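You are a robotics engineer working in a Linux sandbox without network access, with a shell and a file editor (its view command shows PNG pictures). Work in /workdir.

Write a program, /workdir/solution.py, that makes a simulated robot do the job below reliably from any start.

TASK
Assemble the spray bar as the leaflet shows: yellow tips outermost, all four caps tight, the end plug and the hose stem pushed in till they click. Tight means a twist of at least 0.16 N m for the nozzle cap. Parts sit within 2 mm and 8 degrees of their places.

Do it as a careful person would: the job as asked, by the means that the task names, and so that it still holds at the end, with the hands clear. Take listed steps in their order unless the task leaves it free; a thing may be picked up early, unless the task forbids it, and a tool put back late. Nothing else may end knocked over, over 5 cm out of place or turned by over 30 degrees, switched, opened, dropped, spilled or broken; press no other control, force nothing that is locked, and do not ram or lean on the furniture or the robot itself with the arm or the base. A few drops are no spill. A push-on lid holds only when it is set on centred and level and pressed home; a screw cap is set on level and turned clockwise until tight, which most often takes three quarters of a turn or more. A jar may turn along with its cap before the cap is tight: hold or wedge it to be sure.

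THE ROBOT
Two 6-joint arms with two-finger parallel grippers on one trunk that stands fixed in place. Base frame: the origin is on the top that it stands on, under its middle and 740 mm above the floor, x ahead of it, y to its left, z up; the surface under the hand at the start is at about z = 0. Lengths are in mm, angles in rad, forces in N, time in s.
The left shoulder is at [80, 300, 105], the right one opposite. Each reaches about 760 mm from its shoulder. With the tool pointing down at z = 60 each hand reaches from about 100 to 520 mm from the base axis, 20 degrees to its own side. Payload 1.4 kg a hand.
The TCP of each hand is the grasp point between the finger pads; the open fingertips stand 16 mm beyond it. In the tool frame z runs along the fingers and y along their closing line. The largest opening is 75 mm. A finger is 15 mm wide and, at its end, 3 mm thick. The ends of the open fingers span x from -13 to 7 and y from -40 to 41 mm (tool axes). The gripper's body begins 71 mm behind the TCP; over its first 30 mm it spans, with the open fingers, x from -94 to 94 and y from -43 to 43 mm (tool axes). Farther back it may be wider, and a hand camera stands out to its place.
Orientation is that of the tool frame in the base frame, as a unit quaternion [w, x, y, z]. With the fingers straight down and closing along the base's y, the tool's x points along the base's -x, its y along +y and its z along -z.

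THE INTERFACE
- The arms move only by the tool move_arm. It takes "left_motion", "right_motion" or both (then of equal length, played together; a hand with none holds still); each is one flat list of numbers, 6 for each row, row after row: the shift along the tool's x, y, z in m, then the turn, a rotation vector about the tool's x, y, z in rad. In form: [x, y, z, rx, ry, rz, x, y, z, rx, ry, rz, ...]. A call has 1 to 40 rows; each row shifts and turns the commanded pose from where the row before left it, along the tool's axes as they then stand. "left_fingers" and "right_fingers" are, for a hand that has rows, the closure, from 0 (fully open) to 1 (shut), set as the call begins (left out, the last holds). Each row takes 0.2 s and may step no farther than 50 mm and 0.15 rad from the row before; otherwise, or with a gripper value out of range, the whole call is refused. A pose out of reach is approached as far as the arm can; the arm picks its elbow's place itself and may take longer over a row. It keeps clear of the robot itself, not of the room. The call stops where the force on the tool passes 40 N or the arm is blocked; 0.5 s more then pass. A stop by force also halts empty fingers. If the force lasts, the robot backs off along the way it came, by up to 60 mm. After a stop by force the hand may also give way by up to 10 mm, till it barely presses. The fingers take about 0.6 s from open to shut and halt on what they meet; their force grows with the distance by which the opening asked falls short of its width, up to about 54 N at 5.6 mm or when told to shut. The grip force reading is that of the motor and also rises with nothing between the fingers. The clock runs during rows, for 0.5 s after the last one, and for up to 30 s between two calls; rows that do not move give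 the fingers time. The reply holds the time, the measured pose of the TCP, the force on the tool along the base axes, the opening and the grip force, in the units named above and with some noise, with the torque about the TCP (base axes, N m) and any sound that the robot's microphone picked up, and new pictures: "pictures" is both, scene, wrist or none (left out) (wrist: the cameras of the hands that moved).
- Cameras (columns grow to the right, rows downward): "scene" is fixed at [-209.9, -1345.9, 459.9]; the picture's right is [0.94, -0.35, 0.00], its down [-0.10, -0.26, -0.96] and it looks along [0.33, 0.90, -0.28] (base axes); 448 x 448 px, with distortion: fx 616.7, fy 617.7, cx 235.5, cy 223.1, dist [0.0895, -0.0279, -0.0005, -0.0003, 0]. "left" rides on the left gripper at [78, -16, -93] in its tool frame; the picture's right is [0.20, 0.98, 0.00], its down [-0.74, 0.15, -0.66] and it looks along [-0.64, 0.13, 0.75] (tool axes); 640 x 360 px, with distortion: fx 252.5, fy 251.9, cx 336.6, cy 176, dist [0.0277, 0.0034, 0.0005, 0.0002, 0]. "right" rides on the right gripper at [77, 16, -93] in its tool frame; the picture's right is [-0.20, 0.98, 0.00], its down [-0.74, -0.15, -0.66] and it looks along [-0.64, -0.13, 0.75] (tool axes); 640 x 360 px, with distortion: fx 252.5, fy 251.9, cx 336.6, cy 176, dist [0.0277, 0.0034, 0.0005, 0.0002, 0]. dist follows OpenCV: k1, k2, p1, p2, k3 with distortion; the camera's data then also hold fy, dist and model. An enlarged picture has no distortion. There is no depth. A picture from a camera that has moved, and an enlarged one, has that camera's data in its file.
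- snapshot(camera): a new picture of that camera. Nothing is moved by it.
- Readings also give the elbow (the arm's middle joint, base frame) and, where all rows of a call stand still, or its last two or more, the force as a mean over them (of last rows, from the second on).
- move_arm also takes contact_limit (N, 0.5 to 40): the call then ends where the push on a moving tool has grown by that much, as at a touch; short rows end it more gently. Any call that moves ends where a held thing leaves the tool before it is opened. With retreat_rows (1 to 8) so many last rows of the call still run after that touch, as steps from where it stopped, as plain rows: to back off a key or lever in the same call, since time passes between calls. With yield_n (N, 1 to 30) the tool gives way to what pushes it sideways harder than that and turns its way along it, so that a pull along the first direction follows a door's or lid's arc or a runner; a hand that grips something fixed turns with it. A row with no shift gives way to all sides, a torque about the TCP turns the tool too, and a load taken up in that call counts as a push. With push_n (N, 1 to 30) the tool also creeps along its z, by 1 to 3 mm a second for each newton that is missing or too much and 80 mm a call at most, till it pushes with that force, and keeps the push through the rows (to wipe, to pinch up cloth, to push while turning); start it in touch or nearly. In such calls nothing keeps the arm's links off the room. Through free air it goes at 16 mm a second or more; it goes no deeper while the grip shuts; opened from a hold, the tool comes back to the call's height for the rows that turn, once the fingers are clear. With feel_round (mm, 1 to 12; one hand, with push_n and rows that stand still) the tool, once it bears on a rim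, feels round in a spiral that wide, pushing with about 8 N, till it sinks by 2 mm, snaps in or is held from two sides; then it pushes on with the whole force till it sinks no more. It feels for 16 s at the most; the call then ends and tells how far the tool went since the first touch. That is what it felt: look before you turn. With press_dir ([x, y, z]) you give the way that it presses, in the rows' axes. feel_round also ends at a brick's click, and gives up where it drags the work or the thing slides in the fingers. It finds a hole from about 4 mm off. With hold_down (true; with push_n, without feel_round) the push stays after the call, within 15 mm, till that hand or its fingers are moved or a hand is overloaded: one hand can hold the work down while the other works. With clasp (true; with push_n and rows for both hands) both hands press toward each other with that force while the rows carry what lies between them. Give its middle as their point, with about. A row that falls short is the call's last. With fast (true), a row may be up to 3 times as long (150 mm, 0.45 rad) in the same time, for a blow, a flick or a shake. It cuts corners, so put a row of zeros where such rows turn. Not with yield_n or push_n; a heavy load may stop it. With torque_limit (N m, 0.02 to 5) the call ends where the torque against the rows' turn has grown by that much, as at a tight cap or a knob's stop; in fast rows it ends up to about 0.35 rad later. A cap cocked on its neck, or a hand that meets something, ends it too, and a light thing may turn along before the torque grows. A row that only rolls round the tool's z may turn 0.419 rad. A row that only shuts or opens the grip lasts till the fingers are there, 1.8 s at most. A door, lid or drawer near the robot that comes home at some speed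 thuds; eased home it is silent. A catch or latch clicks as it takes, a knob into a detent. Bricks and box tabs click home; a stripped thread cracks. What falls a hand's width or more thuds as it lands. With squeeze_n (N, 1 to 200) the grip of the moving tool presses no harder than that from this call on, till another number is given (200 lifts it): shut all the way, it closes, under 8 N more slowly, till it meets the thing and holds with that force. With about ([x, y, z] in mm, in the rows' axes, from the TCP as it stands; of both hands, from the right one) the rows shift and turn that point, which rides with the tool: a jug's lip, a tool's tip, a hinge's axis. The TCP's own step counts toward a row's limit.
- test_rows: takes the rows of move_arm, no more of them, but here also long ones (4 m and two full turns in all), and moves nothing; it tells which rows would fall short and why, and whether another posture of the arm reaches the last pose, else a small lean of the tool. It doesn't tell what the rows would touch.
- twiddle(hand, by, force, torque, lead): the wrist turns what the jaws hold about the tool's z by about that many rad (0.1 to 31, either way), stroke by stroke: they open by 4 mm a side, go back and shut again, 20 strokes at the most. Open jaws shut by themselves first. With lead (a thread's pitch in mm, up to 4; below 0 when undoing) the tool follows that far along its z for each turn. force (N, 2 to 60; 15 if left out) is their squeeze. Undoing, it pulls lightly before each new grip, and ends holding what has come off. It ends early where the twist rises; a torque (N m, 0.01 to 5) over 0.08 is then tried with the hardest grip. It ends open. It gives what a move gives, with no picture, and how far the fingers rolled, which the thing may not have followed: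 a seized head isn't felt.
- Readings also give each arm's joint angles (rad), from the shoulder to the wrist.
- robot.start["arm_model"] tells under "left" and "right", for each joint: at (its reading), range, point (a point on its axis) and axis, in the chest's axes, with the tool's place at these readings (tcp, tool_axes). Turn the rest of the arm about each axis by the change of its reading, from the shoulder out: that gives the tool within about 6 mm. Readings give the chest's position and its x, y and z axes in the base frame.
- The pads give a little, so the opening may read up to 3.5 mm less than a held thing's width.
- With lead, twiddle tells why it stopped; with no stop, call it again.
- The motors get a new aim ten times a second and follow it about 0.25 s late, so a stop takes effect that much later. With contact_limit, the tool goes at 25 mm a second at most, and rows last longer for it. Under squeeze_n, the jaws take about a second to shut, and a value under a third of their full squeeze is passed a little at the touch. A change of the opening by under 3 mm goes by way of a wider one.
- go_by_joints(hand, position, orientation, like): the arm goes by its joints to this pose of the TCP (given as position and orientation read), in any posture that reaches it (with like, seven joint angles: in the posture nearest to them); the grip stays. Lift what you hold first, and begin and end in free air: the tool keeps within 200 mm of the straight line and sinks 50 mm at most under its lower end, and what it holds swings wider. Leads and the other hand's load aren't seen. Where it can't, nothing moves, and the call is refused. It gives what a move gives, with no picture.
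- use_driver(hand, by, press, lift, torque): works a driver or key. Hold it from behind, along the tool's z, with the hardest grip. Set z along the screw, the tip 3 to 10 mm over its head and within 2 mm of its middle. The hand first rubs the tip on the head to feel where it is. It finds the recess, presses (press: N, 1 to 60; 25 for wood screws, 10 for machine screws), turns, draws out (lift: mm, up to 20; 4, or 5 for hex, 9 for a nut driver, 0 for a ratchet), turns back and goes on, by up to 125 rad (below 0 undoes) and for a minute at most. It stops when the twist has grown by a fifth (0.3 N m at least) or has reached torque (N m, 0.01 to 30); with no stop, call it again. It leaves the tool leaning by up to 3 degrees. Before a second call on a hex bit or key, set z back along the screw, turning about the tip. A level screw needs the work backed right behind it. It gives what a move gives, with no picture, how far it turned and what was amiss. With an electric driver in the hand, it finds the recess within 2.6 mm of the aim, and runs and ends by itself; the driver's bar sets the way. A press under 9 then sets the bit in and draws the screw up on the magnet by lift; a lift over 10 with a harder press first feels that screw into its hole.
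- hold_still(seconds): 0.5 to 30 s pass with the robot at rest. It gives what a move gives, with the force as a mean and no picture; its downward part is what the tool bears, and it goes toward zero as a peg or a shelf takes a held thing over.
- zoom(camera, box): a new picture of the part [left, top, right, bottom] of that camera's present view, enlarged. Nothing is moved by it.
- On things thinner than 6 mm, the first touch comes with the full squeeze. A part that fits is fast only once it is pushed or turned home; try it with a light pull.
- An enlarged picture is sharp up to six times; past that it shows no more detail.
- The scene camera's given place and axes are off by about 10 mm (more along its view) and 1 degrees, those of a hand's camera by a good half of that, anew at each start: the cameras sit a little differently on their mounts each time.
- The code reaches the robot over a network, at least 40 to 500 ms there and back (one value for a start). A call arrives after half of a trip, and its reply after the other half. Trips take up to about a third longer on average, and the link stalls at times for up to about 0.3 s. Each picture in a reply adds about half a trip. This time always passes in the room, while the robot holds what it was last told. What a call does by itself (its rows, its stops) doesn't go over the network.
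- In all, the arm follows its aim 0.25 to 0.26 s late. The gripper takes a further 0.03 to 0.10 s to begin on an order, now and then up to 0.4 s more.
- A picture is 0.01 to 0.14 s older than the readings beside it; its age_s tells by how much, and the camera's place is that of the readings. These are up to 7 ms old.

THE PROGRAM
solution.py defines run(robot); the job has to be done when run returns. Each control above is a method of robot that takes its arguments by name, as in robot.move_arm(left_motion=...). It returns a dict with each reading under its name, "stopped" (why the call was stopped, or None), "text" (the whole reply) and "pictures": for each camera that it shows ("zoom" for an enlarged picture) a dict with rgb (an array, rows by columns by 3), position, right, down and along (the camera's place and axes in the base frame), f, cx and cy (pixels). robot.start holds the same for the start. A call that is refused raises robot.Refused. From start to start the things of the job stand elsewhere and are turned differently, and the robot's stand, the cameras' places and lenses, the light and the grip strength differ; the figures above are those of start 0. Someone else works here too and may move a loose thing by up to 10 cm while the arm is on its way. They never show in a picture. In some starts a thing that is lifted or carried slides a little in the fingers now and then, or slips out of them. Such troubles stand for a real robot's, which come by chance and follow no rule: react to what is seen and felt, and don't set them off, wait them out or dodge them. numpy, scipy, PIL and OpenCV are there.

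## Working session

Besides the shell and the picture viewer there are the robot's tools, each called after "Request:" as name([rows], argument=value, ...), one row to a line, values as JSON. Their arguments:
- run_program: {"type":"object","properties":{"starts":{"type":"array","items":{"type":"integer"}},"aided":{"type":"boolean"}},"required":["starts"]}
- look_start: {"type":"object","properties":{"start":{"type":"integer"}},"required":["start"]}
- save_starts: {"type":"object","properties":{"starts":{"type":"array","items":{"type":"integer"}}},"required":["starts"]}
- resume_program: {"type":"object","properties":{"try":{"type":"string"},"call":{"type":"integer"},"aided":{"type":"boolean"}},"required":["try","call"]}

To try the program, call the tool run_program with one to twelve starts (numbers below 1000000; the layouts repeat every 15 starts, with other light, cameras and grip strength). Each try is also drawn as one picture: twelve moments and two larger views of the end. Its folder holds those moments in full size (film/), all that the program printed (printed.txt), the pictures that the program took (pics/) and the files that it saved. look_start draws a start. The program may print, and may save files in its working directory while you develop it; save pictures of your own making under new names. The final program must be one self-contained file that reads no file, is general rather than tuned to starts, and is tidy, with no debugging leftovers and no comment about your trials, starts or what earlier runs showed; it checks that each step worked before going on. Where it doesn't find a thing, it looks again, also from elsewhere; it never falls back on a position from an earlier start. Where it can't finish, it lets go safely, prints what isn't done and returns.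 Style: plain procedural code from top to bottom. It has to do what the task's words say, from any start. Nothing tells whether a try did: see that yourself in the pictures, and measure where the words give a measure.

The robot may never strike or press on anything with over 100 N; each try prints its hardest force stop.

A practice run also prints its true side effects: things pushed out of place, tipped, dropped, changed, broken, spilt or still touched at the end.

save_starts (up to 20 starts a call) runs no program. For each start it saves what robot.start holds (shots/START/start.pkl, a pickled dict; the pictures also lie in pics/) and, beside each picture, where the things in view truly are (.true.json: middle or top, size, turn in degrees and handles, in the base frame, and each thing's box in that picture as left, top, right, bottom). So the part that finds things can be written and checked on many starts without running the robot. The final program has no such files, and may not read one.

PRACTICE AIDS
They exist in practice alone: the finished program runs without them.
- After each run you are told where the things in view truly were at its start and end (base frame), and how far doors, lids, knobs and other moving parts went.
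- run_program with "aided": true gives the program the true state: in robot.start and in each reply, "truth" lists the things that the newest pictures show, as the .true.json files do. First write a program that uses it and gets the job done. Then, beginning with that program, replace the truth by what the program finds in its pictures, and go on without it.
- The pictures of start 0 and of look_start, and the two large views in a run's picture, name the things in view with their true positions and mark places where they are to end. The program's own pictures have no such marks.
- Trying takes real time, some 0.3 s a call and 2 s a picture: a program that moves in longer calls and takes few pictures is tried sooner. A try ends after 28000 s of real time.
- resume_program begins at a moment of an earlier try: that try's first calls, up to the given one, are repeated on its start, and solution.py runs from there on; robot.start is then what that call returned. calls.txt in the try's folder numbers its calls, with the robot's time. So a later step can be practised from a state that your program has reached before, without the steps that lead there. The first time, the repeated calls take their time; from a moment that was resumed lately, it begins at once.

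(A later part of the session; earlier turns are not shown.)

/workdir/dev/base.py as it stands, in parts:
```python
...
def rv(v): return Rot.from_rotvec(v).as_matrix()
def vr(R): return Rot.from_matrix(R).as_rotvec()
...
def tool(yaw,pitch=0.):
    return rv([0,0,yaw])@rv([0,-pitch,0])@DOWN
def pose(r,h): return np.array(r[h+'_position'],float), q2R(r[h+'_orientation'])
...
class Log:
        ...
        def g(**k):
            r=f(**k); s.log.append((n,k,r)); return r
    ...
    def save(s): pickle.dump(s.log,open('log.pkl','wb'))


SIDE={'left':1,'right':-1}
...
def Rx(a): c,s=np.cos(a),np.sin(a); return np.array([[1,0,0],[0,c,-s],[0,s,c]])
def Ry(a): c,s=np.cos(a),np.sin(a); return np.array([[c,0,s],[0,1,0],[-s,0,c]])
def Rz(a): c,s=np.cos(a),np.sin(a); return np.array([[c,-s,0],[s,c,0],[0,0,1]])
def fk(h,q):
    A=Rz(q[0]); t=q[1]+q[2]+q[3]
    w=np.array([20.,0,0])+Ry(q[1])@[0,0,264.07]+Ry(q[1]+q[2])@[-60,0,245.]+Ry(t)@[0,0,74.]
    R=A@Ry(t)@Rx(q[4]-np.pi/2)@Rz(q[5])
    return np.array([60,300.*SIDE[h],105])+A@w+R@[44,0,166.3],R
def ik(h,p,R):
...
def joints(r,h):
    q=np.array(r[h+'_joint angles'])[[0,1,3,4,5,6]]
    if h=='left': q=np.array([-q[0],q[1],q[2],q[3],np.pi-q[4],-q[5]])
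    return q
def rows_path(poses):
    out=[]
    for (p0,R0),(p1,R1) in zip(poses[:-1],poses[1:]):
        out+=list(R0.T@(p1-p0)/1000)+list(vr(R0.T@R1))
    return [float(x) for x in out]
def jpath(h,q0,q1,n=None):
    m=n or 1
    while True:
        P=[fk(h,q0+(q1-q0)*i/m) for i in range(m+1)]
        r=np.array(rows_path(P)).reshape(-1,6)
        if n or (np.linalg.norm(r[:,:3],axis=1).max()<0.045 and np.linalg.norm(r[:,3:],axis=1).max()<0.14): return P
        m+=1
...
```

```bash
cd /workdir; cat > dev/mont.py <<'EOF'
import numpy as np, cv2
from PIL import Image
def mont(ims,cols,path='/tmp/a.png',scale=1.0):
    ims=[cv2.resize(i,None,fx=scale,fy=scale,interpolation=cv2.INTER_AREA if scale<1 else cv2.INTER_CUBIC) if scale!=1 else i for i in ims]
    H=max(i.shape[0] for i in ims); W=max(i.shape[1] for i in ims); rows=-(-len(ims)//cols)
    M=np.zeros((rows*H,cols*W,3),np.uint8)
    for k,i in enumerate(ims): M[k//cols*H:k//cols*H+i.shape[0],k%cols*W:k%cols*W+i.shape[1]]=i if i.ndim==3 else i[...,None]
    Image.fromarray(M).save(path)
EOF
cat > /tmp/t.py <<'EOF'
import pickle,sys; sys.path.insert(0,'dev')
from mont import *
L=pickle.load(open('runs/005_start7/log.pkl','rb'))
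mont([L[i][2]['pictures'][h]['rgb'] for h in ('right','left') for i in range(2,10)],4,scale=0.75)
Z=[r['pictures']['zoom']['rgb'] for n,k,r in L if n=='zoom']
print([z.shape for z in Z],[r['pictures']['zoom']['f'] for n,k,r in L if n=='zoom'])
mont(Z,4,'/tmp/b.png',448/Z[0].shape[1])
EOF
python3 /tmp/t.py
```

```text
[(358, 640, 3), (358, 640, 3), (358, 640, 3), (358, 640, 3), (358, 640, 3), (358, 640, 3), (358, 640, 3), (358, 640, 3), (358, 640, 3), (358, 640, 3), (358, 640, 3)] [454.1, 454.1, 454.1, 454.1, 454.1, 454.1, 454.1, 454.1, 454.1, 454.1, 454.1]
```

View /tmp/a.png

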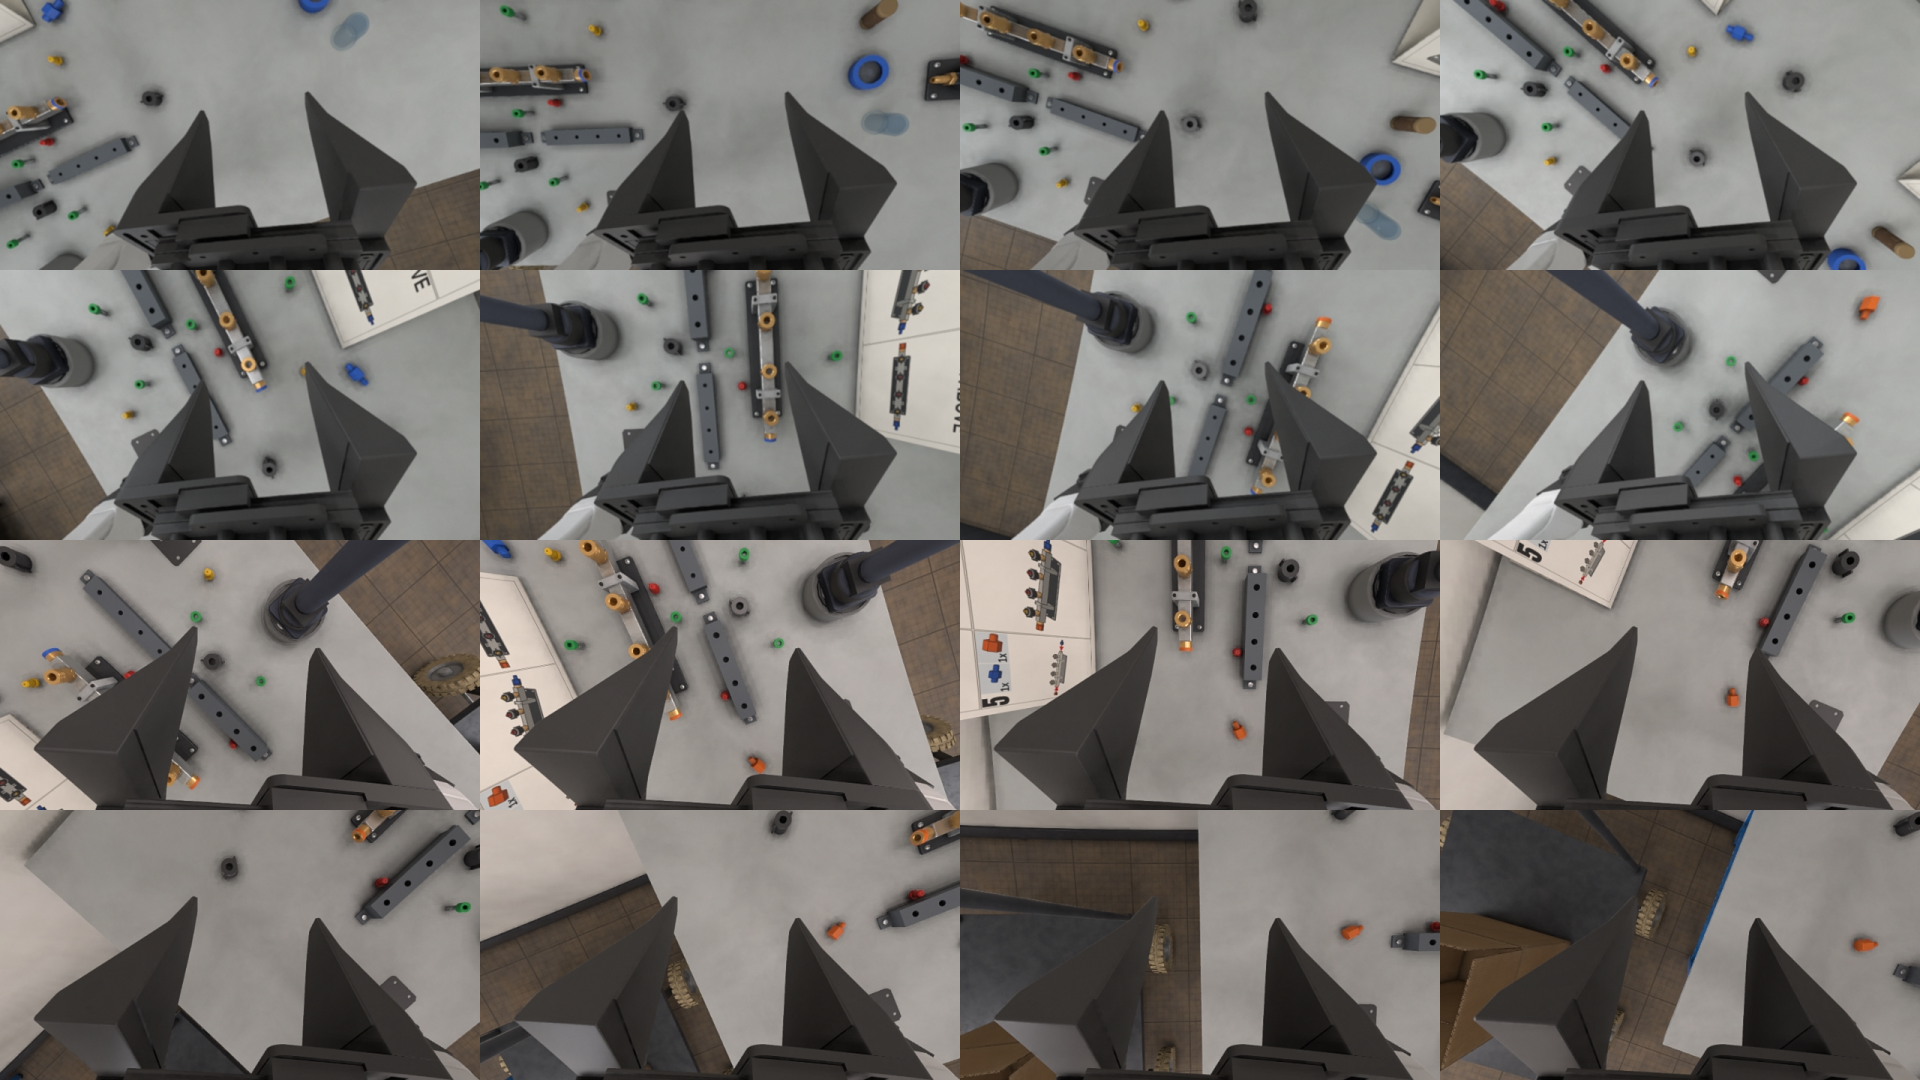

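View /tmp/b.png

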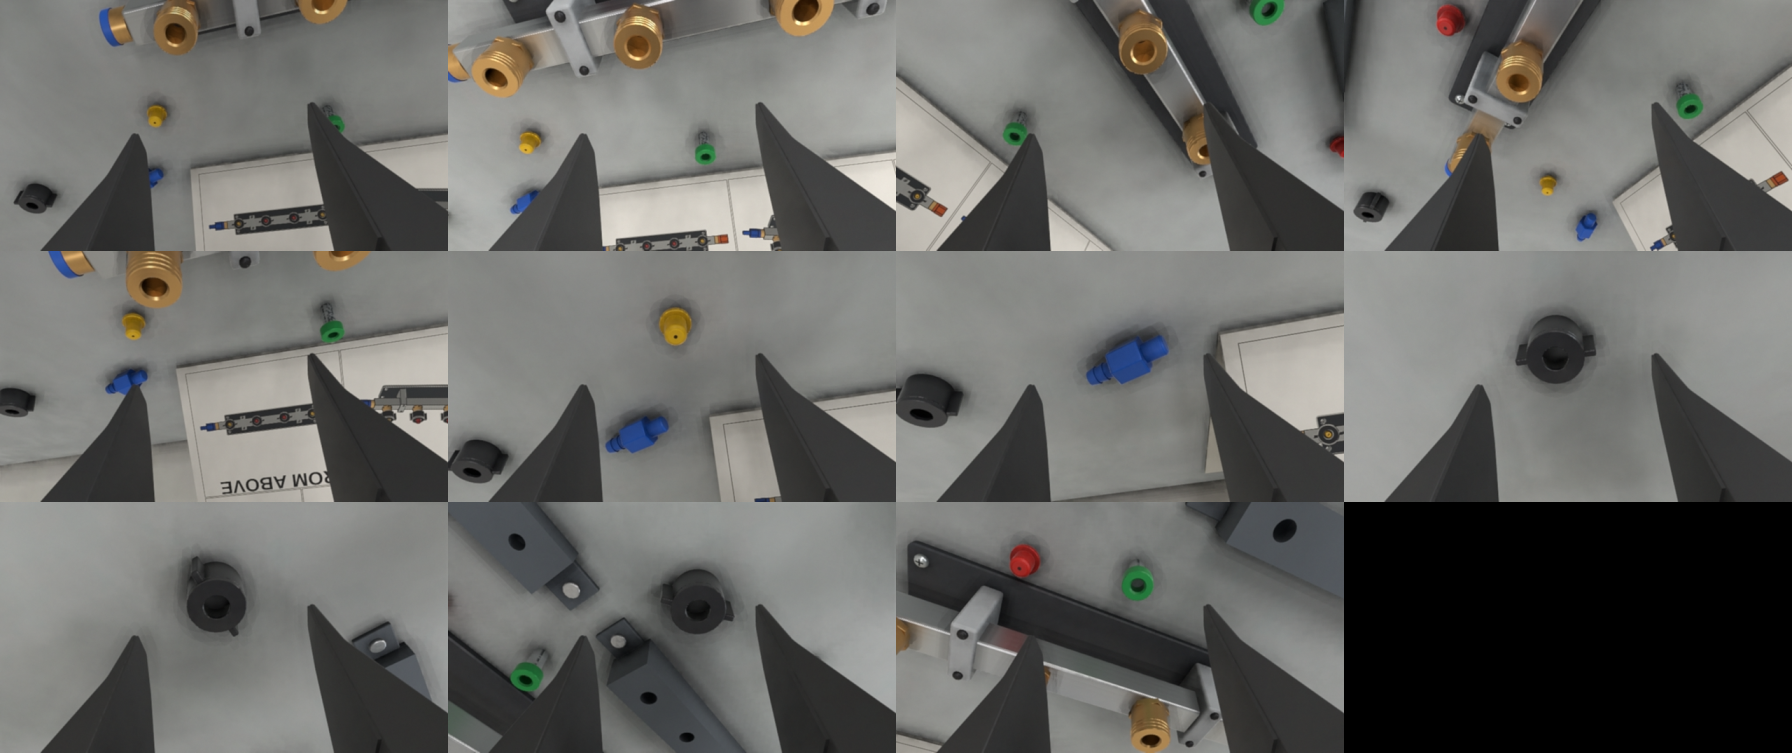

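```bash
cd /workdir; cat > dev/vis0.py <<'EOF'
def camR(p): return np.array([p['right'],p['down'],p['along']],float).T
def undist(p,uv):
    K=np.array([[p['f'],0,p['cx']],[0,p.get('fy',p['f']),p['cy']],[0,0,1.]])
    return cv2.undistortPoints(np.array(uv,float).reshape(-1,1,2),K,np.array(p.get('dist',np.zeros(5)),float)).reshape(-1,2)
def balanced(rgb):
    f=rgb.astype(np.float32); g=f.reshape(-1,3)[::7]; m=g.mean(1); s=(g.max(1)-g.min(1))/(m+1)
    k=(m>np.percentile(m,45))&(s<0.25)
    w=np.median(g[k],0); return f/w*0.6
def masks(rgb):
    b=balanced(rgb); hsv=cv2.cvtColor(b,cv2.COLOR_RGB2HSV); H,S,V=cv2.split(hsv)
    return {'green':(H>100)&(H<170)&(S>0.35)&(V>0.12),'red':((H>340)|(H<10))&(S>0.5)&(V>0.15),'yellow':(H>41)&(H<60)&(S>0.6)&(V>0.2),
            'brass':(H>26)&(H<42)&(S>0.35)&(V>0.2),'orange':(H>=10)&(H<=26)&(S>0.6)&(V>0.2),'blue':(H>200)&(H<240)&(S>0.5)&(V>0.15)}
def blobs(m,amin=12):
    n,l,st,c=cv2.connectedComponentsWithStats(m.astype(np.uint8))
    out=[]
    for i in range(1,n):
        if st[i,4]>=amin:
            pts=np.argwhere(l==i)[:,::-1].astype(np.int32); h=cv2.convexHull(pts); M=cv2.moments(h)
            if M['m00']>0: out.append((np.array([M['m10'],M['m01']])/M['m00'],M['m00'],st[i]))
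    return out
EOF
cat > /tmp/t.py <<'EOF'
exec(open('dev/base.py').read()); exec(open('dev/vis0.py').read())
from scipy.optimize import least_squares
import sys
L=pickle.load(open(sys.argv[1],'rb'))
T={}
for n,k,r in L:
    for t in r.get('truth',[]): T[tuple(t['centre'])]=t['name']
def grav(h,q):
    A=Rz(q[0]); t=q[1]+q[2]+q[3]; s=np.array([20.,0,0]); e=s+Ry(q[1])@[0,0,264.07]; w=e+Ry(q[1]+q[2])@[-60,0,245.]; v=w+Ry(t)@[0,0,74.]
    R=Ry(t)@Rx(q[4]-np.pi/2)@Rz(q[5]); g=v+R@[10,0,60]
    M=[(1.2,(s+e)/2),(1.0,(e+w)/2),(0.4,w),(0.4,v),(0.8,g)]
    tau=np.zeros(6)
    for j,(pt,ax,k) in enumerate([(s,[0,1,0],0),(e,[0,1,0],1),(w,[0,1,0],3),(v,Ry(t)[:,0],4),(v,R[:,2],4)]):
        tau[j+1]=sum(np.cross(c-pt,[0,0,-9.81*m])@ax for m,c in M[k:])/1000
    return tau
for h in SIDE:
    obs=[]
    for n,k,r in L:
        if h not in r.get('pictures',{}): continue
        p=r['pictures'][h]; M=masks(p['rgb']); C=camR(p); tp,tR=pose(r,h); q=ik(h,tp,tR)
        if q is None: continue
        o=[]
        for col,nm,z in (('green','tip filter',26.5),('red','spray tip',11),('yellow','spray tip',11)):
            for c,a,st in blobs(M[col]):
                if st[0]<1 or st[1]<1 or st[0]+st[2]>638: continue
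                xy=undist(p,c)[0]; d=C@[*xy,1]; X=p['position']+d*(z-p['position'][2])/d[2]
                cand=[np.array([t[0],t[1],z]) for t,m in T.items() if m==nm]; j=np.argmin([np.linalg.norm(X-c) for c in cand])
                dist=np.linalg.norm(X-p['position'])
                size=np.sqrt(a)*dist/252/np.sqrt(1+xy@xy)**1.5
                if np.linalg.norm(X-cand[j])<45 and 12.5<size<22: o.append((xy,cand[j],X-cand[j]))
        obs.append((q,o,tR.T@(p['position']-tp),tR.T@C))
    print(h,[len(o[1]) for o in obs])
    print('raw err',[np.mean([x[2][:2] for x in o[1]],0).round(0).tolist() for o in obs if o[1]])
    print('cam in tool',np.array([o[2] for o in obs]).std(0))
    c0=np.mean([o[2] for o in obs],0); C0=Rot.from_matrix([o[3] for o in obs]).mean().as_matrix()
    def res(x,pr=True):
        out=[]
        for q,o,_,_ in obs:
            p,R=fk(h,q+x[:6]+np.r_[0,x[6:11]]*grav(h,q)); c=p+R@(c0+x[11:14]); C=R@rv(x[14:17])@C0
            for xy,X,_ in o:
                d=C.T@(X-c); out+=list((d[:2]/d[2]-xy)*252)
        return np.r_[out,x/np.r_[[0.05]*6,[.01,.01,.03,.03,.03],[4]*3,[0.01]*3]*0.7] if pr else np.array(out)
    s=least_squares(res,np.zeros(17),loss='soft_l1'); x=s.x
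    print('off deg',np.degrees(x[:6]),'comp deg/Nm',np.degrees(x[6:11]),x[11:14],np.degrees(x[14:17]),'rms',res(x,False).std(),np.median(abs(res(x,False))))
    e=res(x,False).reshape(-1,2); i=0
    for q,o,_,_ in obs:
        p,R=fk(h,q+x[:6]+np.r_[0,x[6:11]]*grav(h,q)); p0,R0=fk(h,q)
        if o: print(len(o),np.median(e[i:i+len(o)],0),e[i:i+len(o)].std(0),'tcp err',p-p0,np.degrees(vr(R@R0.T)),grav(h,q)[1:]); i+=len(o)
EOF
python3 /tmp/t.py runs/005_start7/log.pkl
```

```text
left [0, 4, 7, 3, 2, 2, 1, 0, 0]
raw err [[-9.0, -3.0], [-6.0, -5.0], [-9.0, -13.0], [-8.0, -20.0], [-2.0, -27.0], [8.0, -25.0]]
cam in tool [0.55 0.46 0.39]
off deg [ 1.22 -0.41  1.02 -1.05 -0.21  3.36] comp deg/Nm [ 0.22  0.12 -0.44 -0.07 -0.  ] [-1.75  0.41  0.5 ] [0.   0.09 0.1 ] rms 1.2179933485213907 0.6184519105888295
4 [0.35 1.83] [0.8  1.39] tcp err [  6.13   1.45 -10.48] [-0.31 -0.93 -1.51] [ 4.36  5.15  0.2  -0.32  0.01]
7 [-0.09 -0.21] [0.74 1.25] tcp err [  5.08   3.64 -10.43] [ 0.05 -1.   -1.5 ] [ 4.32  5.16  0.21 -0.32  0.01]
3 [-0.47 -0.08] [0.58 0.47] tcp err [  3.33   5.28 -10.45] [ 0.44 -0.91 -1.51] [ 4.29  5.18  0.22 -0.32  0.01]
2 [-0.04 -0.65] [0.39 0.48] tcp err [  1.08   6.11 -10.36] [ 0.75 -0.68 -1.51] [ 4.25  5.16  0.21 -0.32  0.01]
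2 [ 0.31 -0.62] [0.85 0.73] tcp err [ -1.3    6.17 -10.51] [ 0.93 -0.33 -1.51] [ 4.37  5.16  0.21 -0.32  0.01]
1 [ 1.36 -2.2 ] [0. 0.] tcp err [ -3.52   5.23 -10.49] [ 1.    0.03 -1.5 ] [ 4.36  5.16  0.21 -0.32  0.01]
right [1, 0, 0, 2, 4, 4, 4, 4, 4, 1, 2, 3, 2, 2, 2, 0, 1, 0, 0, 2, 2, 3]
raw err [[-4.0, -1.0], [8.0, -36.0], [19.0, -22.0], [16.0, -0.0], [12.0, 15.0], [0.0, 25.0], [-9.0, 31.0], [-0.0, 15.0], [-4.0, 18.0], [-2.0, 6.0], [1.0, 16.0], [5.0, 12.0], [-5.0, 1.0], [-8.0, -8.0], [-5.0, 4.0], [-20.0, 15.0], [-8.0, 10.0]]
cam in tool [0.57 0.23 0.26]
off deg [0.27 5.63 2.02 1.55 2.24 1.65] comp deg/Nm [-0.28 -0.64 -0.44 -4.86 -0.11] [  4.28  -9.16 -27.75] [-2.02 -0.49  0.3 ] rms 3.235595067263148 1.8398339166676227
1 [9.63 1.72] [0. 0.] tcp err [ -1.46  -3.62 -11.97] [-2.37  3.54 -1.23] [ 8.8   5.06 -0.12  0.   -0.  ]
2 [-4.27 -3.8 ] [0.53 0.37] tcp err [  5.81  -8.27 -15.71] [ 4.21  3.69 -1.17] [ 4.23  5.15  0.2   0.32 -0.01]
4 [-0.28 -3.15] [1.7  1.33] tcp err [  8.6   -5.44 -15.74] [ 2.5   5.01 -1.16] [ 4.25  5.15  0.2   0.33 -0.01]
4 [ 0.24 -1.69] [2.17 2.64] tcp err [ 10.06  -1.76 -15.76] [ 0.4   5.58 -1.17] [ 4.21  5.17  0.21  0.33 -0.01]
4 [-0.32 -0.29] [1.16 2.78] tcp err [  9.98   2.22 -15.91] [-1.76  5.28 -1.17] [ 4.26  5.17  0.22  0.32 -0.01]
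4 [0.11 1.52] [1.15 1.4 ] tcp err [  8.41   5.82 -15.98] [-3.61  4.23 -1.17] [ 4.29  5.18  0.22  0.32 -0.01]
4 [0.77 3.85] [1.38 1.05] tcp err [  5.57   8.34 -15.87] [-4.91  2.6  -1.16] [ 4.36  5.16  0.2   0.33 -0.01]
1 [2.57 0.45] [0. 0.] tcp err [  2.52  -2.8  -13.84] [-3.37  2.43 -1.51] [ 7.82  5.19  0.06  0.01 -0.  ]
2 [ 0.73 -0.04] [1.1  1.07] tcp err [  2.    -2.84 -14.24] [-3.53  1.59 -1.49] [ 8.87  5.21  0.05  0.02 -0.  ]
3 [-1.07 -2.01] [1.71 0.84] tcp err [  1.47  -3.84 -12.85] [-3.89  1.3  -1.5 ] [ 8.91  5.2   0.04 -0.02  0.  ]
2 [-0.28  2.55] [1.19 2.79] tcp err [  2.66  -3.28 -15.43] [-3.58  1.7  -1.35] [ 8.45  5.19  0.01  0.03 -0.  ]
2 [ 2.74 -1.34] [1.75 0.72] tcp err [  5.07  -2.61 -14.24] [-3.21  2.04 -2.2 ] [ 5.58  5.7   0.5  -0.07 -0.  ]
2 [6.87 1.87] [2.51 1.61] tcp err [ -1.54  -3.76 -13.56] [-2.61  2.84 -1.55] [9.09 5.24 0.07 0.   0.  ]
1 [11.95  1.84] [0. 0.] tcp err [-1.8  -4.07 -9.87] [-1.24  4.79 -1.28] [ 5.83  5.11 -0.08 -0.02  0.  ]
2 [-1.96  0.74] [3.89 1.25] tcp err [ 2.34 -3.74 -6.73] [-4.76  2.76 -1.28] [ 3.38  5.12 -0.08  0.   -0.  ]
2 [-3.11 -4.04] [1.03 0.22] tcp err [  2.51  -4.32 -11.46] [-4.67 -0.65 -1.29] [ 6.84  5.01 -0.08  0.   -0.  ]
3 [-2.7   0.69] [1.86 1.56] tcp err [  1.29  -3.78 -12.54] [-4.22  0.91 -1.32] [ 8.06  5.11 -0.07  0.02 -0.  ]
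```

```bash
cd /workdir; cat > dev/truthpose.py <<'EOF'
from scipy.optimize import least_squares
def proj(p,c,C,X):
    d=(X-c)@C; x=d[:,:2]/d[:,2:]; k=np.array(p.get('dist',np.zeros(5))); r2=(x*x).sum(1,keepdims=True)
    x=x*(1+k[0]*r2+k[1]*r2*r2)
    return x*[p['f'],p.get('fy',p['f'])]+[p['cx'],p['cy']]
def corners(t):
    s=np.array(t['size'])/2; G=np.array([[a,b,c] for a in(-1,1) for b in(-1,1) for c in(-1,1)])*s
    return G@Rz(np.radians(t['yaw'])).T+t['centre']
EOF
cat > /tmp/t.py <<'EOF'
exec(open('dev/base.py').read()); exec(open('dev/vis0.py').read()); exec(open('dev/truthpose.py').read())
import sys,json
L=pickle.load(open(sys.argv[1],'rb'))
print(L[7][2]['truth'][:3])
import os
print(sorted(os.listdir('runs/005_start7/pics'))[:12])
EOF
python3 /tmp/t.py runs/005_start7/log.pkl
```

```text
[{'name': 'tip filter', 'centre': [463.0, -80.0, 15.0], 'size': [18.0, 17.0, 30.0], 'yaw': -7.0, 'tilt': 0, 'foot_top_z': [0.0, 30.0]}, {'name': 'spray tip', 'centre': [430.0, -232.0, 11.0], 'size': [18.0, 18.0, 21.0], 'yaw': 43.0, 'tilt': 0, 'foot_top_z': [0.0, 21.0]}, {'name': 'tip filter', 'centre': [274.0, -59.0, 15.0], 'size': [18.0, 17.0, 30.0], 'yaw': -130.0, 'tilt': 0, 'foot_top_z': [0.0, 30.0]}]
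['000_left.json', '000_left.png', '000_right.json', '000_right.png', '000_scene.json', '000_scene.png', '002_left.json', '002_left.png', '002_right.json', '002_right.png', '004_left.json', '004_left.png']
```

```bash
cd /workdir; cat > /tmp/t.py <<'EOF'
exec(open('dev/base.py').read()); exec(open('dev/vis0.py').read()); exec(open('dev/truthpose.py').read())
import sys; sys.path.insert(0,'dev')
from mont import *
L=pickle.load(open(sys.argv[1],'rb'))
T={}
for n,k,r in L:
    for t in r.get('truth',[]): T[tuple(t['centre'])]=t['name']
ims=[]
for h in SIDE:
    for n,k,r in L:
        if h not in r.get('pictures',{}): continue
        p=r['pictures'][h]; M=masks(p['rgb']); C=camR(p); tp,tR=pose(r,h); q=ik(h,tp,tR)
        if q is None: continue
        o=[]; im=p['rgb'].copy()
        for col,nm,z in (('green','tip filter',26.5),('red','spray tip',11),('yellow','spray tip',11),('orange','end plug',10),('blue','hose stem',10)):
            for c,a,st in blobs(M[col]):
                if st[0]<1 or st[1]<1 or st[0]+st[2]>638: continue
                xy=undist(p,c)[0]; d=C@[*xy,1]; X=p['position']+d*(z-p['position'][2])/d[2]
                cand=[np.array([t[0],t[1],z]) for t,m in T.items() if m==nm]; j=np.argmin([np.linalg.norm(X-c) for c in cand])
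                dist=np.linalg.norm(X-p['position'])
                size=np.sqrt(a)*dist/252/np.sqrt(1+xy@xy)**1.5
                if np.linalg.norm(X-cand[j])<70 and 12.5<size<(22 if z!=10 else 35): o.append((xy,cand[j],X-cand[j])); cv2.circle(im,tuple(c.astype(int)),12,(255,0,255))
        for t,m in T.items():
            u=proj(p,p['position'],C,np.array([t]))[0]
            if abs(u).max()<2000: cv2.drawMarker(im,tuple(u.astype(int)),(255,255,0),0,8)
        if len(o)<4: continue
        ims.append(im)
        def res(x):
            c=tp+x[:3]+rv(x[3:])@(p['position']-tp); D=rv(x[3:])@C
            return np.r_[np.concatenate([((D.T@(X-c))[:2]/(D.T@(X-c))[2]-xy)*252 for xy,X,_ in o]),x[:3]/30]
        s=least_squares(res,np.zeros(6),loss='soft_l1'); x=s.x; A=Rz(-q[0])
        print(h,len(o),'q',q,'dp',A@x[:3],'dr',np.degrees(A@x[3:]),'rms %.2f'%s.fun[:-3].std())
mont(ims[3:9],3)
EOF
python3 /tmp/t.py runs/005_start7/log.pkl
```

```text
left 4 q [-1.   -0.1   1.6   1.48  2.16 -1.7 ] dp [ -1.17   8.45 -20.64] dr [ 0.98 -1.86 -1.6 ] rms 0.16
left 8 q [-0.62 -0.1   1.61  1.47  2.17 -1.7 ] dp [ -0.61   6.09 -15.96] dr [ 0.98 -1.66 -2.03] rms 0.43
left 4 q [-0.24 -0.11  1.61  1.46  2.16 -1.71] dp [  4.    10.78 -16.82] dr [-0.66 -0.62 -2.07] rms 0.09
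right 4 q [-0.94 -0.11  1.61  1.48  0.97  1.69] dp [-4.    4.14  4.75] dr [-0.96  3.77 -1.21] rms 0.12
right 5 q [-0.55 -0.11  1.61  1.48  0.97  1.69] dp [-0.5  -1.76  7.8 ] dr [-0.94  3.43 -1.43] rms 0.20
right 5 q [-0.16 -0.12  1.62  1.47  0.97  1.71] dp [ 1.5  -4.14  7.16] dr [-1.27  3.45 -1.4 ] rms 0.29
right 4 q [ 0.23 -0.11  1.61  1.47  0.97  1.71] dp [ 1.61 -9.29  5.4 ] dr [-1.08  3.61 -1.29] rms 0.19
right 4 q [ 0.62 -0.11  1.61  1.46  0.97  1.71] dp [ -4.7  -11.26   5.64] dr [-1.71  2.52 -1.58] rms 0.10
right 5 q [ 0.99 -0.1   1.61  1.47  0.97  1.7 ] dp [ -1.29 -14.69   2.56] dr [-1.84  3.83 -1.82] rms 0.40
right 4 q [ 0.67  0.46  1.22  1.37  1.52 -0.52] dp [-5.2  -8.49 10.45] dr [-0.75  2.09 -1.84] rms 0.75
right 4 q [0.82 0.36 1.53 1.24 1.57 0.21] dp [-3.85 -9.62 12.06] dr [-0.59  2.55 -1.11] rms 0.12
```

View /tmp/a.png

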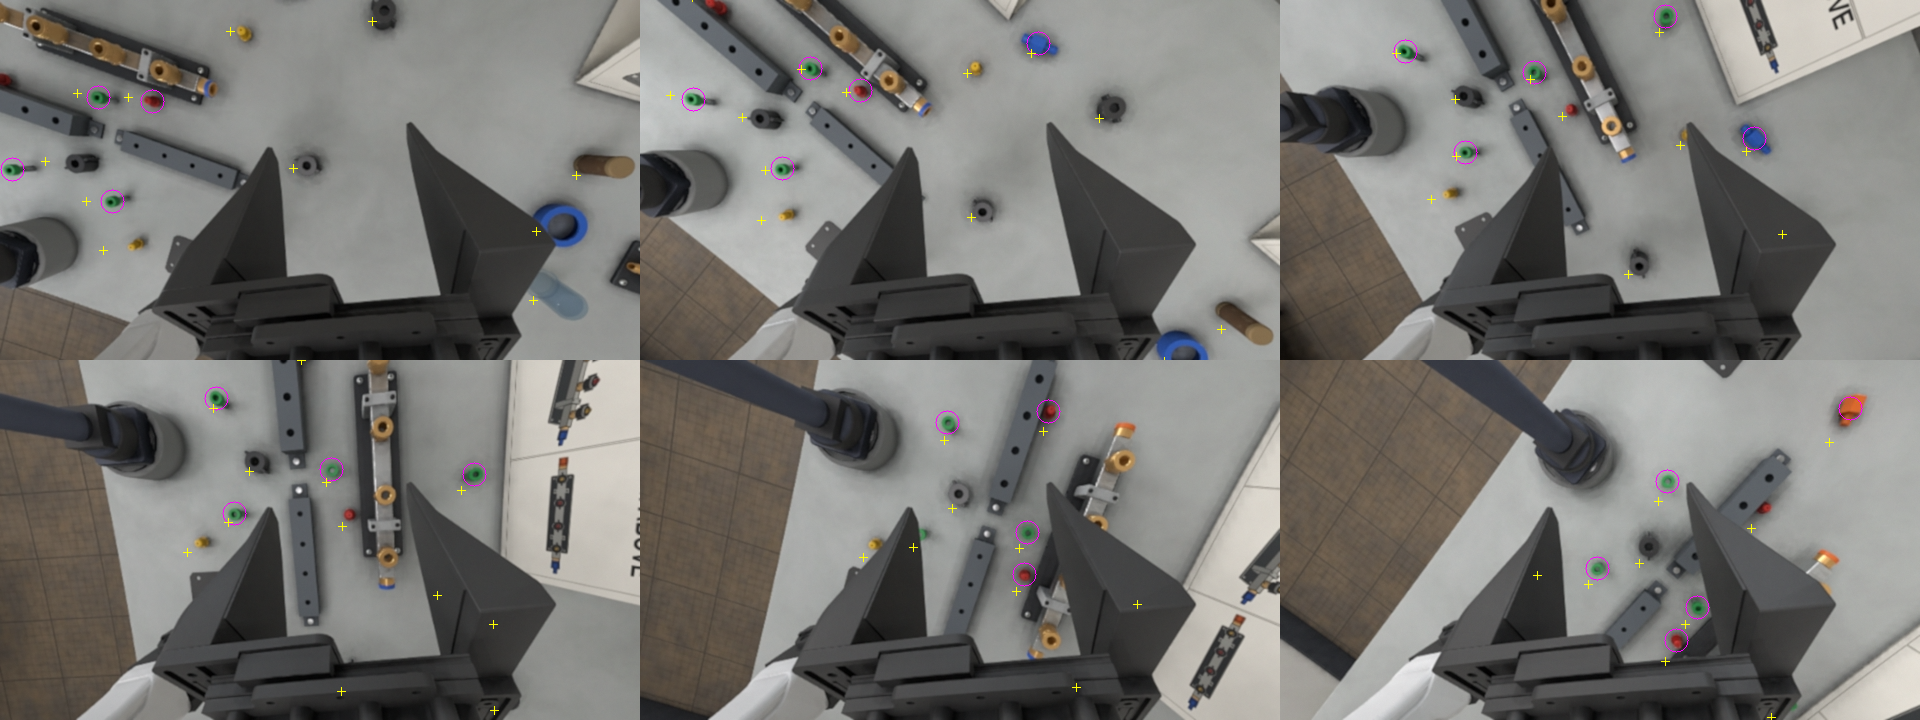

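```bash
cd /workdir; cat >> dev/vis0.py <<'EOF'
def grav(q):
    t=q[1]+q[2]+q[3]; s=np.array([20.,0,0]); e=s+Ry(q[1])@[0,0,264.07]; w=e+Ry(q[1]+q[2])@[-60,0,245.]; v=w+Ry(t)@[0,0,74.]
    R=Ry(t)@Rx(q[4]-np.pi/2)@Rz(q[5]); g=v+R@[10,0,60]
    M=[(1.2,(s+e)/2),(1.0,(e+w)/2),(0.4,w),(0.4,v),(0.8,g)]
    tau=np.zeros(6)
    for j,(pt,ax,k) in enumerate([(s,[0,1,0],0),(e,[0,1,0],1),(w,[0,1,0],3),(v,Ry(t)[:,0],4),(v,R[:,2],4)]):
        tau[j+1]=sum(np.cross(c-pt,[0,0,-9.81*m])@ax for m,c in M[k:])/1000
    return tau
EOF
cat > /tmp/t.py <<'EOF'
exec(open('dev/base.py').read()); exec(open('dev/vis0.py').read()); exec(open('dev/truthpose.py').read())
import sys
L=pickle.load(open(sys.argv[1],'rb'))
T={}
for n,k,r in L:
    for t in r.get('truth',[]): T[tuple(t['centre'])]=t['name']
for h in SIDE:
    obs=[]
    for n,k,r in L:
        if h not in r.get('pictures',{}): continue
        p=r['pictures'][h]; M=masks(p['rgb']); C=camR(p); tp,tR=pose(r,h); q=ik(h,tp,tR)
        if q is None: continue
        o=[]
        for col,nm,z in (('green','tip filter',26.5),('red','spray tip',11),('yellow','spray tip',11),('orange','end plug',10),('blue','hose stem',10)):
            for c,a,st in blobs(M[col]):
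                if st[0]<1 or st[1]<1 or st[0]+st[2]>638: continue
                xy=undist(p,c)[0]; d=C@[*xy,1]; X=p['position']+d*(z-p['position'][2])/d[2]
                cand=[np.array([t[0],t[1],z]) for t,m in T.items() if m==nm]; j=np.argmin([np.linalg.norm(X-c) for c in cand])
                dist=np.linalg.norm(X-p['position'])
                size=np.sqrt(a)*dist/252/np.sqrt(1+xy@xy)**1.5
                if np.linalg.norm(X-cand[j])<50 and 12.5<size<(22 if z!=10 else 35): o.append((xy,cand[j],X-cand[j]))
        obs.append((q,o,tR.T@(p['position']-tp),tR.T@C,grav(q)))
    c0=np.mean([o[2] for o in obs],0); C0=Rot.from_matrix([o[3] for o in obs]).mean().as_matrix()
    def model(x,q,g):
        p,R=fk(h,q+x[:6]+np.r_[0,x[6:11]]*g); B=rv([x[20],x[21],0]); b=np.array([60,300*SIDE[h],0])
        return B@(p-b)+b+x[17:20],B@R
    def res(x,pr=True):
        out=[]
        for q,o,_,_,g in obs:
            p,R=model(x,q,g); c=p+R@(c0+x[11:14]); C=R@rv(x[14:17])@C0
            for xy,X,_ in o:
                d=C.T@(X-c); out+=list((d[:2]/d[2]-xy)*252)
        return np.r_[out,x/np.r_[[0.05]*6,[.005,.005,.02,.02,.02],[4]*3,[0.01]*3,[20]*3,[0.01]*2]*0.7] if pr else np.array(out)
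    s=least_squares(res,np.zeros(22),loss='soft_l1'); x=s.x
    print('off deg',np.degrees(x[:6]),'comp deg/Nm',np.degrees(x[6:11]),x[11:14],np.degrees(x[14:17]),'base',x[17:20],np.degrees(x[20:]),'rms',res(x,False).std(),np.median(abs(res(x,False))))
    e=res(x,False).reshape(-1,2); i=0
    for q,o,_,_,g in obs:
        p,R=model(x,q,g); p0,R0=fk(h,q)
        if o: print(len(o),np.median(e[i:i+len(o)],0),e[i:i+len(o)].std(0),'tcp err',p-p0,np.degrees(vr(R@R0.T))); i+=len(o)
EOF
python3 /tmp/t.py runs/005_start7/log.pkl
```

```text
off deg [ 1.51 -0.06  0.76  0.53  0.36  4.18] comp deg/Nm [-0.01  0.03  0.24 -0.06  0.  ] [-2.01  0.49 -0.47] [-0.07 -0.03  0.11] base [  6.73  -2.74 -12.58] [ 0.03 -0.72] rms 0.6196340281503275 0.35489605989946504
4 [0.19 0.23] [0.51 1.  ] tcp err [  6.48   3.63 -16.04] [-0.66 -1.34 -1.98]
8 [ 0.02 -0.27] [0.49 0.44] tcp err [  3.81   4.22 -14.72] [-0.38 -1.58 -1.96]
4 [-0.06  0.2 ] [0.43 0.4 ] tcp err [  1.12   3.84 -13.7 ] [ 0.   -1.65 -1.98]
3 [0.11 0.3 ] [0.36 0.43] tcp err [ -1.25   2.36 -13.  ] [ 0.35 -1.59 -1.98]
2 [-0.19  1.01] [0.38 0.31] tcp err [ -2.92   0.26 -12.75] [ 0.66 -1.43 -1.97]
2 [-1.   -0.22] [0.44 0.11] tcp err [ -3.61  -2.37 -13.11] [ 0.89 -1.16 -1.95]
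1 [ 0.86 -0.27] [0. 0.] tcp err [ -3.27  -5.05 -13.98] [ 1.   -0.79 -1.95]
1 [ 1.27 -0.08] [0. 0.] tcp err [ -1.91  -7.45 -15.17] [ 0.96 -0.44 -1.96]
off deg [-0.09  0.42  0.57  2.98  0.32  1.04] comp deg/Nm [ 0.02 -0.12  0.12  0.08 -0.13] [  3.01  -2.17 -16.31] [-0.4  -0.68  0.15] base [13.64  0.56 -5.3 ] [-0.39 -0.44] rms 0.8545590741512109 0.3868435611622226
2 [0.13 0.45] [0.61 0.  ] tcp err [ 0.83  0.62 -2.84] [-0.8   3.06 -1.12]
3 [-0.34 -0.3 ] [0.08 0.14] tcp err [ 6.52  7.4  -6.57] [ 2.73  2.12 -0.98]
5 [0.31 0.05] [0.37 0.27] tcp err [ 5.02  5.03 -7.08] [ 1.53  3.11 -0.99]
5 [0.23 0.11] [0.39 0.24] tcp err [ 4.5   2.26 -8.01] [ 0.03  3.57 -1.  ]
4 [-0.56 -0.5 ] [0.34 0.31] tcp err [ 5.06 -0.5  -9.16] [-1.54  3.43 -1.01]
4 [-0.01  0.13] [0.36 0.32] tcp err [  6.62  -2.78 -10.35] [-2.9   2.71 -1.01]
5 [0.02 0.22] [0.38 1.05] tcp err [  8.82  -4.31 -11.22] [-3.89  1.56 -1.  ]
1 [-0.34  0.26] [0. 0.] tcp err [ 2.23 -3.87 -5.75] [-2.04  2.6  -1.16]
3 [-0.4   0.01] [2.55 0.13] tcp err [ 3.42 -5.75 -6.76] [-2.52  2.29 -1.16]
4 [-0.65 -0.08] [1.41 0.42] tcp err [ 3.31 -7.   -6.39] [-2.8   2.18 -1.16]
3 [-0.34  0.36] [0.73 0.35] tcp err [ 3.81 -5.83 -7.43] [-2.48  2.25 -1.14]
3 [ 0.83 -0.05] [0.44 0.05] tcp err [ 3.16 -4.97 -9.27] [-1.89  2.38 -1.16]
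3 [0.54 0.19] [0.89 0.5 ] tcp err [ 0.87 -1.78 -5.14] [-1.21  2.96 -1.16]
1 [-1.45 -0.31] [0. 0.] tcp err [ 0.51 -0.44 -7.06] [-0.61  3.05 -1.19]
1 [ 0.58 -0.73] [0. 0.] tcp err [ 0.8   3.98 -2.28] [ 0.15  2.97 -1.12]
2 [-0.35  0.24] [0.61 0.72] tcp err [ 3.13 -5.82 -3.36] [-2.62  2.14 -1.13]
2 [ 0.23 -0.34] [0.27 0.41] tcp err [  9.09 -10.76  -5.9 ] [-3.75  0.5  -1.13]
4 [ 0.73 -0.26] [0.58 0.32] tcp err [ 5.16 -8.1  -5.65] [-3.17  1.69 -1.14]
```

```bash
cd /workdir; cat >> dev/base.py <<'EOF'
def mirror(q): return np.array([-q[0],q[1],q[2],q[3],np.pi-q[4],-q[5]])
def pix(p,X):
    C=np.array([p['right'],p['down'],p['along']],float); d=C@(np.array(X,float)-p['position']); x=d[:2]/d[2]; k=p.get('dist',[0,0]); r2=x@x
    return x*(1+k[0]*r2+k[1]*r2*r2)*p['f']+[p['cx'],p['cy']]
EOF
cat dev/base.py dev/vis0.py > solution.py; cat >> solution.py <<'EOF'
def run(robot):
    robot=Log(robot)
    try: main(robot)
    finally: robot.save()
def main(robot):
    Q={h:joints(robot.start,h) for h in SIDE}
    def go(goal,pic='wrist',**kw):
        n=max(len(jpath(h,Q[h],goal[h]))-1 for h in goal)
        k={h+'_motion':rows_path(jpath(h,Q[h],goal[h],n))+[0.]*12 for h in goal}
        r=robot.move_arm(pictures=pic,**k,**kw)
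        for h in goal: Q[h]=goal[h]
        if r['stopped']: print(r['stopped'])
        return r
    S=robot.start['pictures']['scene']
    def sz(X,w):
        u=pix(S,X); robot.zoom(camera='scene',box=[int(u[0]-w),int(u[1]-w),int(u[0]+w),int(u[1]+w)])
    def at(p,yaw,pitch,h='right',**kw):
        q=ik(h,np.array(p,float),tool(yaw,pitch))
        if q is None: print('no ik',p,yaw,pitch); return
        return go({h:q},**kw)
    at([300,-450,130],0,0,pic='none'); sz([300,-450,200],72)
    at([300,-450,130],-1.57,0,pic='none'); sz([300,-450,200],72)
    at([300,-450,130],1.3,0,pic='none'); sz([300,-450,200],72)
    at([300,-450,130],-0.4,0,pic='none',right_fingers=0.8); sz([300,-450,170],37)
    def wz(r,col,X,w=53,h='right'):
        p=r['pictures'][h]; u=pix(p,X)
        if col:
            B=blobs(masks(p['rgb'])[col],40)
            if B: u=min(B,key=lambda b:np.linalg.norm(b[0]-u))[0]
        u=np.clip(u,[w,w*9/16],[640-w,360-w*9/16])
        robot.zoom(camera=h,box=[int(u[0]-w),int(u[1]-w*9/16),int(u[0]+w),int(u[1]+w*9/16)])
    r=at([250,-520,45],-1.0,0.5,right_fingers=0); wz(r,'red',[276,-568,11])
    r=at([265,-550,60],-1.0,0.0); wz(r,'red',[276,-568,11])
    r=at([360,-530,70],-0.6,0.0); wz(r,'blue',[364,-552,10],90)
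    r=at([400,-560,70],-0.6,0.0); wz(r,'blue',[364,-552,10],90)
    r=at([320,-520,50],-0.6,0.5); wz(r,'blue',[364,-552,10],90)
    at([260,-300,120],0,0.2,pic='none')
    r=at([240,-244,70],0,0.0); wz(r,'yellow',[258,-244,8])
    r=at([250,-244,70],1.2,0.0); wz(r,'yellow',[258,-244,8])
    r=at([250,-244,70],-1.2,0.0); wz(r,'yellow',[258,-244,8])
    r=at([260,-60,80],0.3,0.4); wz(r,'green',[301,-49,20],70)
    r=at([290,-50,75],0.3,0.0); wz(r,'green',[301,-49,20],70)
    r=at([170,-190,60],1.2,0.0); wz(r,None,[180,-172,11],90)
    r=at([165,-215,55],1.2,0.45); wz(r,None,[180,-172,11],90)
    at([260,-300,120],0,0.2,pic='none')
    r=at([320,-300,100],0,0.7); wz(r,None,[350,-300,50],200)
    r=at([350,-430,90],1.5,0.6); wz(r,None,[350,-360,45],120)
    at([350,-430,140],1.0,0.2,pic='none')
    r=at([370,-320,120],0,0.1); wz(r,'brass',[350,-325,70],90)
    for i in range(8):
        r=robot.hold_still(seconds=0.5); print(r['time_s'],r['right_position'],r['right_force'])
EOF
```

```text
(no output)
```

Request:
run_program(starts=[0], aided=true)

```text
start 0: the program crashed; ended at 54 s after 36 calls; force stops 0; side effects: none; picture: runs/006_start0/film.png
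truly, at the start (base frame, mm): tip filter middle [416.0, 106.0, 15.0], turned 86.0 degrees; spray tip middle [258.0, -244.0, 8.0], turned 47.0 degrees; tip filter middle [301.0, -49.0, 15.0], turned -117.0 degrees; spray tip middle [276.0, -568.0, 11.0], turned 135.0 degrees; tip filter middle [432.0, -108.0, 15.0], turned -137.0 degrees; spray tip middle [368.0, -427.0, 11.0], turned 80.0 degrees; tip filter middle [275.0, 15.0, 15.0], turned 47.0 degrees; spray tip middle [259.0, -181.0, 11.0], turned 159.0 degrees; nozzle cap middle [163.0, -314.0, 11.0], turned 174.0 degrees; nozzle cap middle [180.0, -172.0, 11.0], turned 14.0 degrees; hose stem middle [364.0, -552.0, 10.0], turned 170.0 degrees; spray bar leaflet middle [603.0, -139.0, 133.0], turned -86.0 degrees
truly, at the end (base frame, mm): tip filter middle [416.0, 106.0, 15.0], turned 86.0 degrees; spray tip middle [258.0, -244.0, 8.0], turned 47.0 degrees; tip filter middle [301.0, -49.0, 15.0], turned -117.0 degrees; spray tip middle [276.0, -568.0, 11.0], turned 135.0 degrees; tip filter middle [432.0, -108.0, 15.0], turned -137.0 degrees; spray tip middle [368.0, -427.0, 11.0], turned 80.0 degrees; tip filter middle [275.0, 15.0, 15.0], turned 47.0 degrees; spray tip middle [259.0, -181.0, 11.0], turned 159.0 degrees; nozzle cap middle [301.0, 205.0, 11.0], turned 19.0 degrees; nozzle cap middle [163.0, -314.0, 11.0], turned 174.0 degrees; nozzle cap middle [180.0, -172.0, 11.0], turned 14.0 degrees; end plug middle [263.0, 126.0, 10.0], turned -76.0 degrees; hose stem middle [364.0, -552.0, 10.0], turned 170.0 degrees; spray bar leaflet middle [603.0, -139.0, 133.0], turned -86.0 degrees
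no ik [350, -430, 90] 1.5 0.6
Traceback (most recent call last):
  File "solution.py", line 103, in run
    try: main(robot)
         ~~~~^^^^^^^
  File "solution.py", line 147, in main
    r=at([350,-430,90],1.5,0.6); wz(r,None,[350,-360,45],120)
                                 ~~^^^^^^^^^^^^^^^^^^^^^^^^^^
  File "solution.py", line 126, in wz
    p=r['pictures'][h]; u=pix(p,X)
      ~^^^^^^^^^^^^
TypeError: 'NoneType' object is not subscriptable
```

```bash
cd /workdir; cat > /tmp/t.py <<'EOF'
import pickle,sys; sys.path.insert(0,'dev')
from mont import *
L=pickle.load(open('runs/006_start0/log.pkl','rb'))
Z=[r['pictures']['zoom']['rgb'] for n,k,r in L if n=='zoom']
print([round(r['pictures']['zoom']['f']) for n,k,r in L if n=='zoom'])
g=lambda z:(255*(z/255.)**0.6).astype(np.uint8)
mont([g(z) for z in Z[:4]],4)
mont(Z[4:],3,'/tmp/b.png')
EOF
python3 /tmp/t.py
```

```text
[1926, 1926, 1926, 3744, 1506, 1506, 896, 896, 896, 1506, 1528, 1528, 1145, 1145, 896, 896, 406]
```

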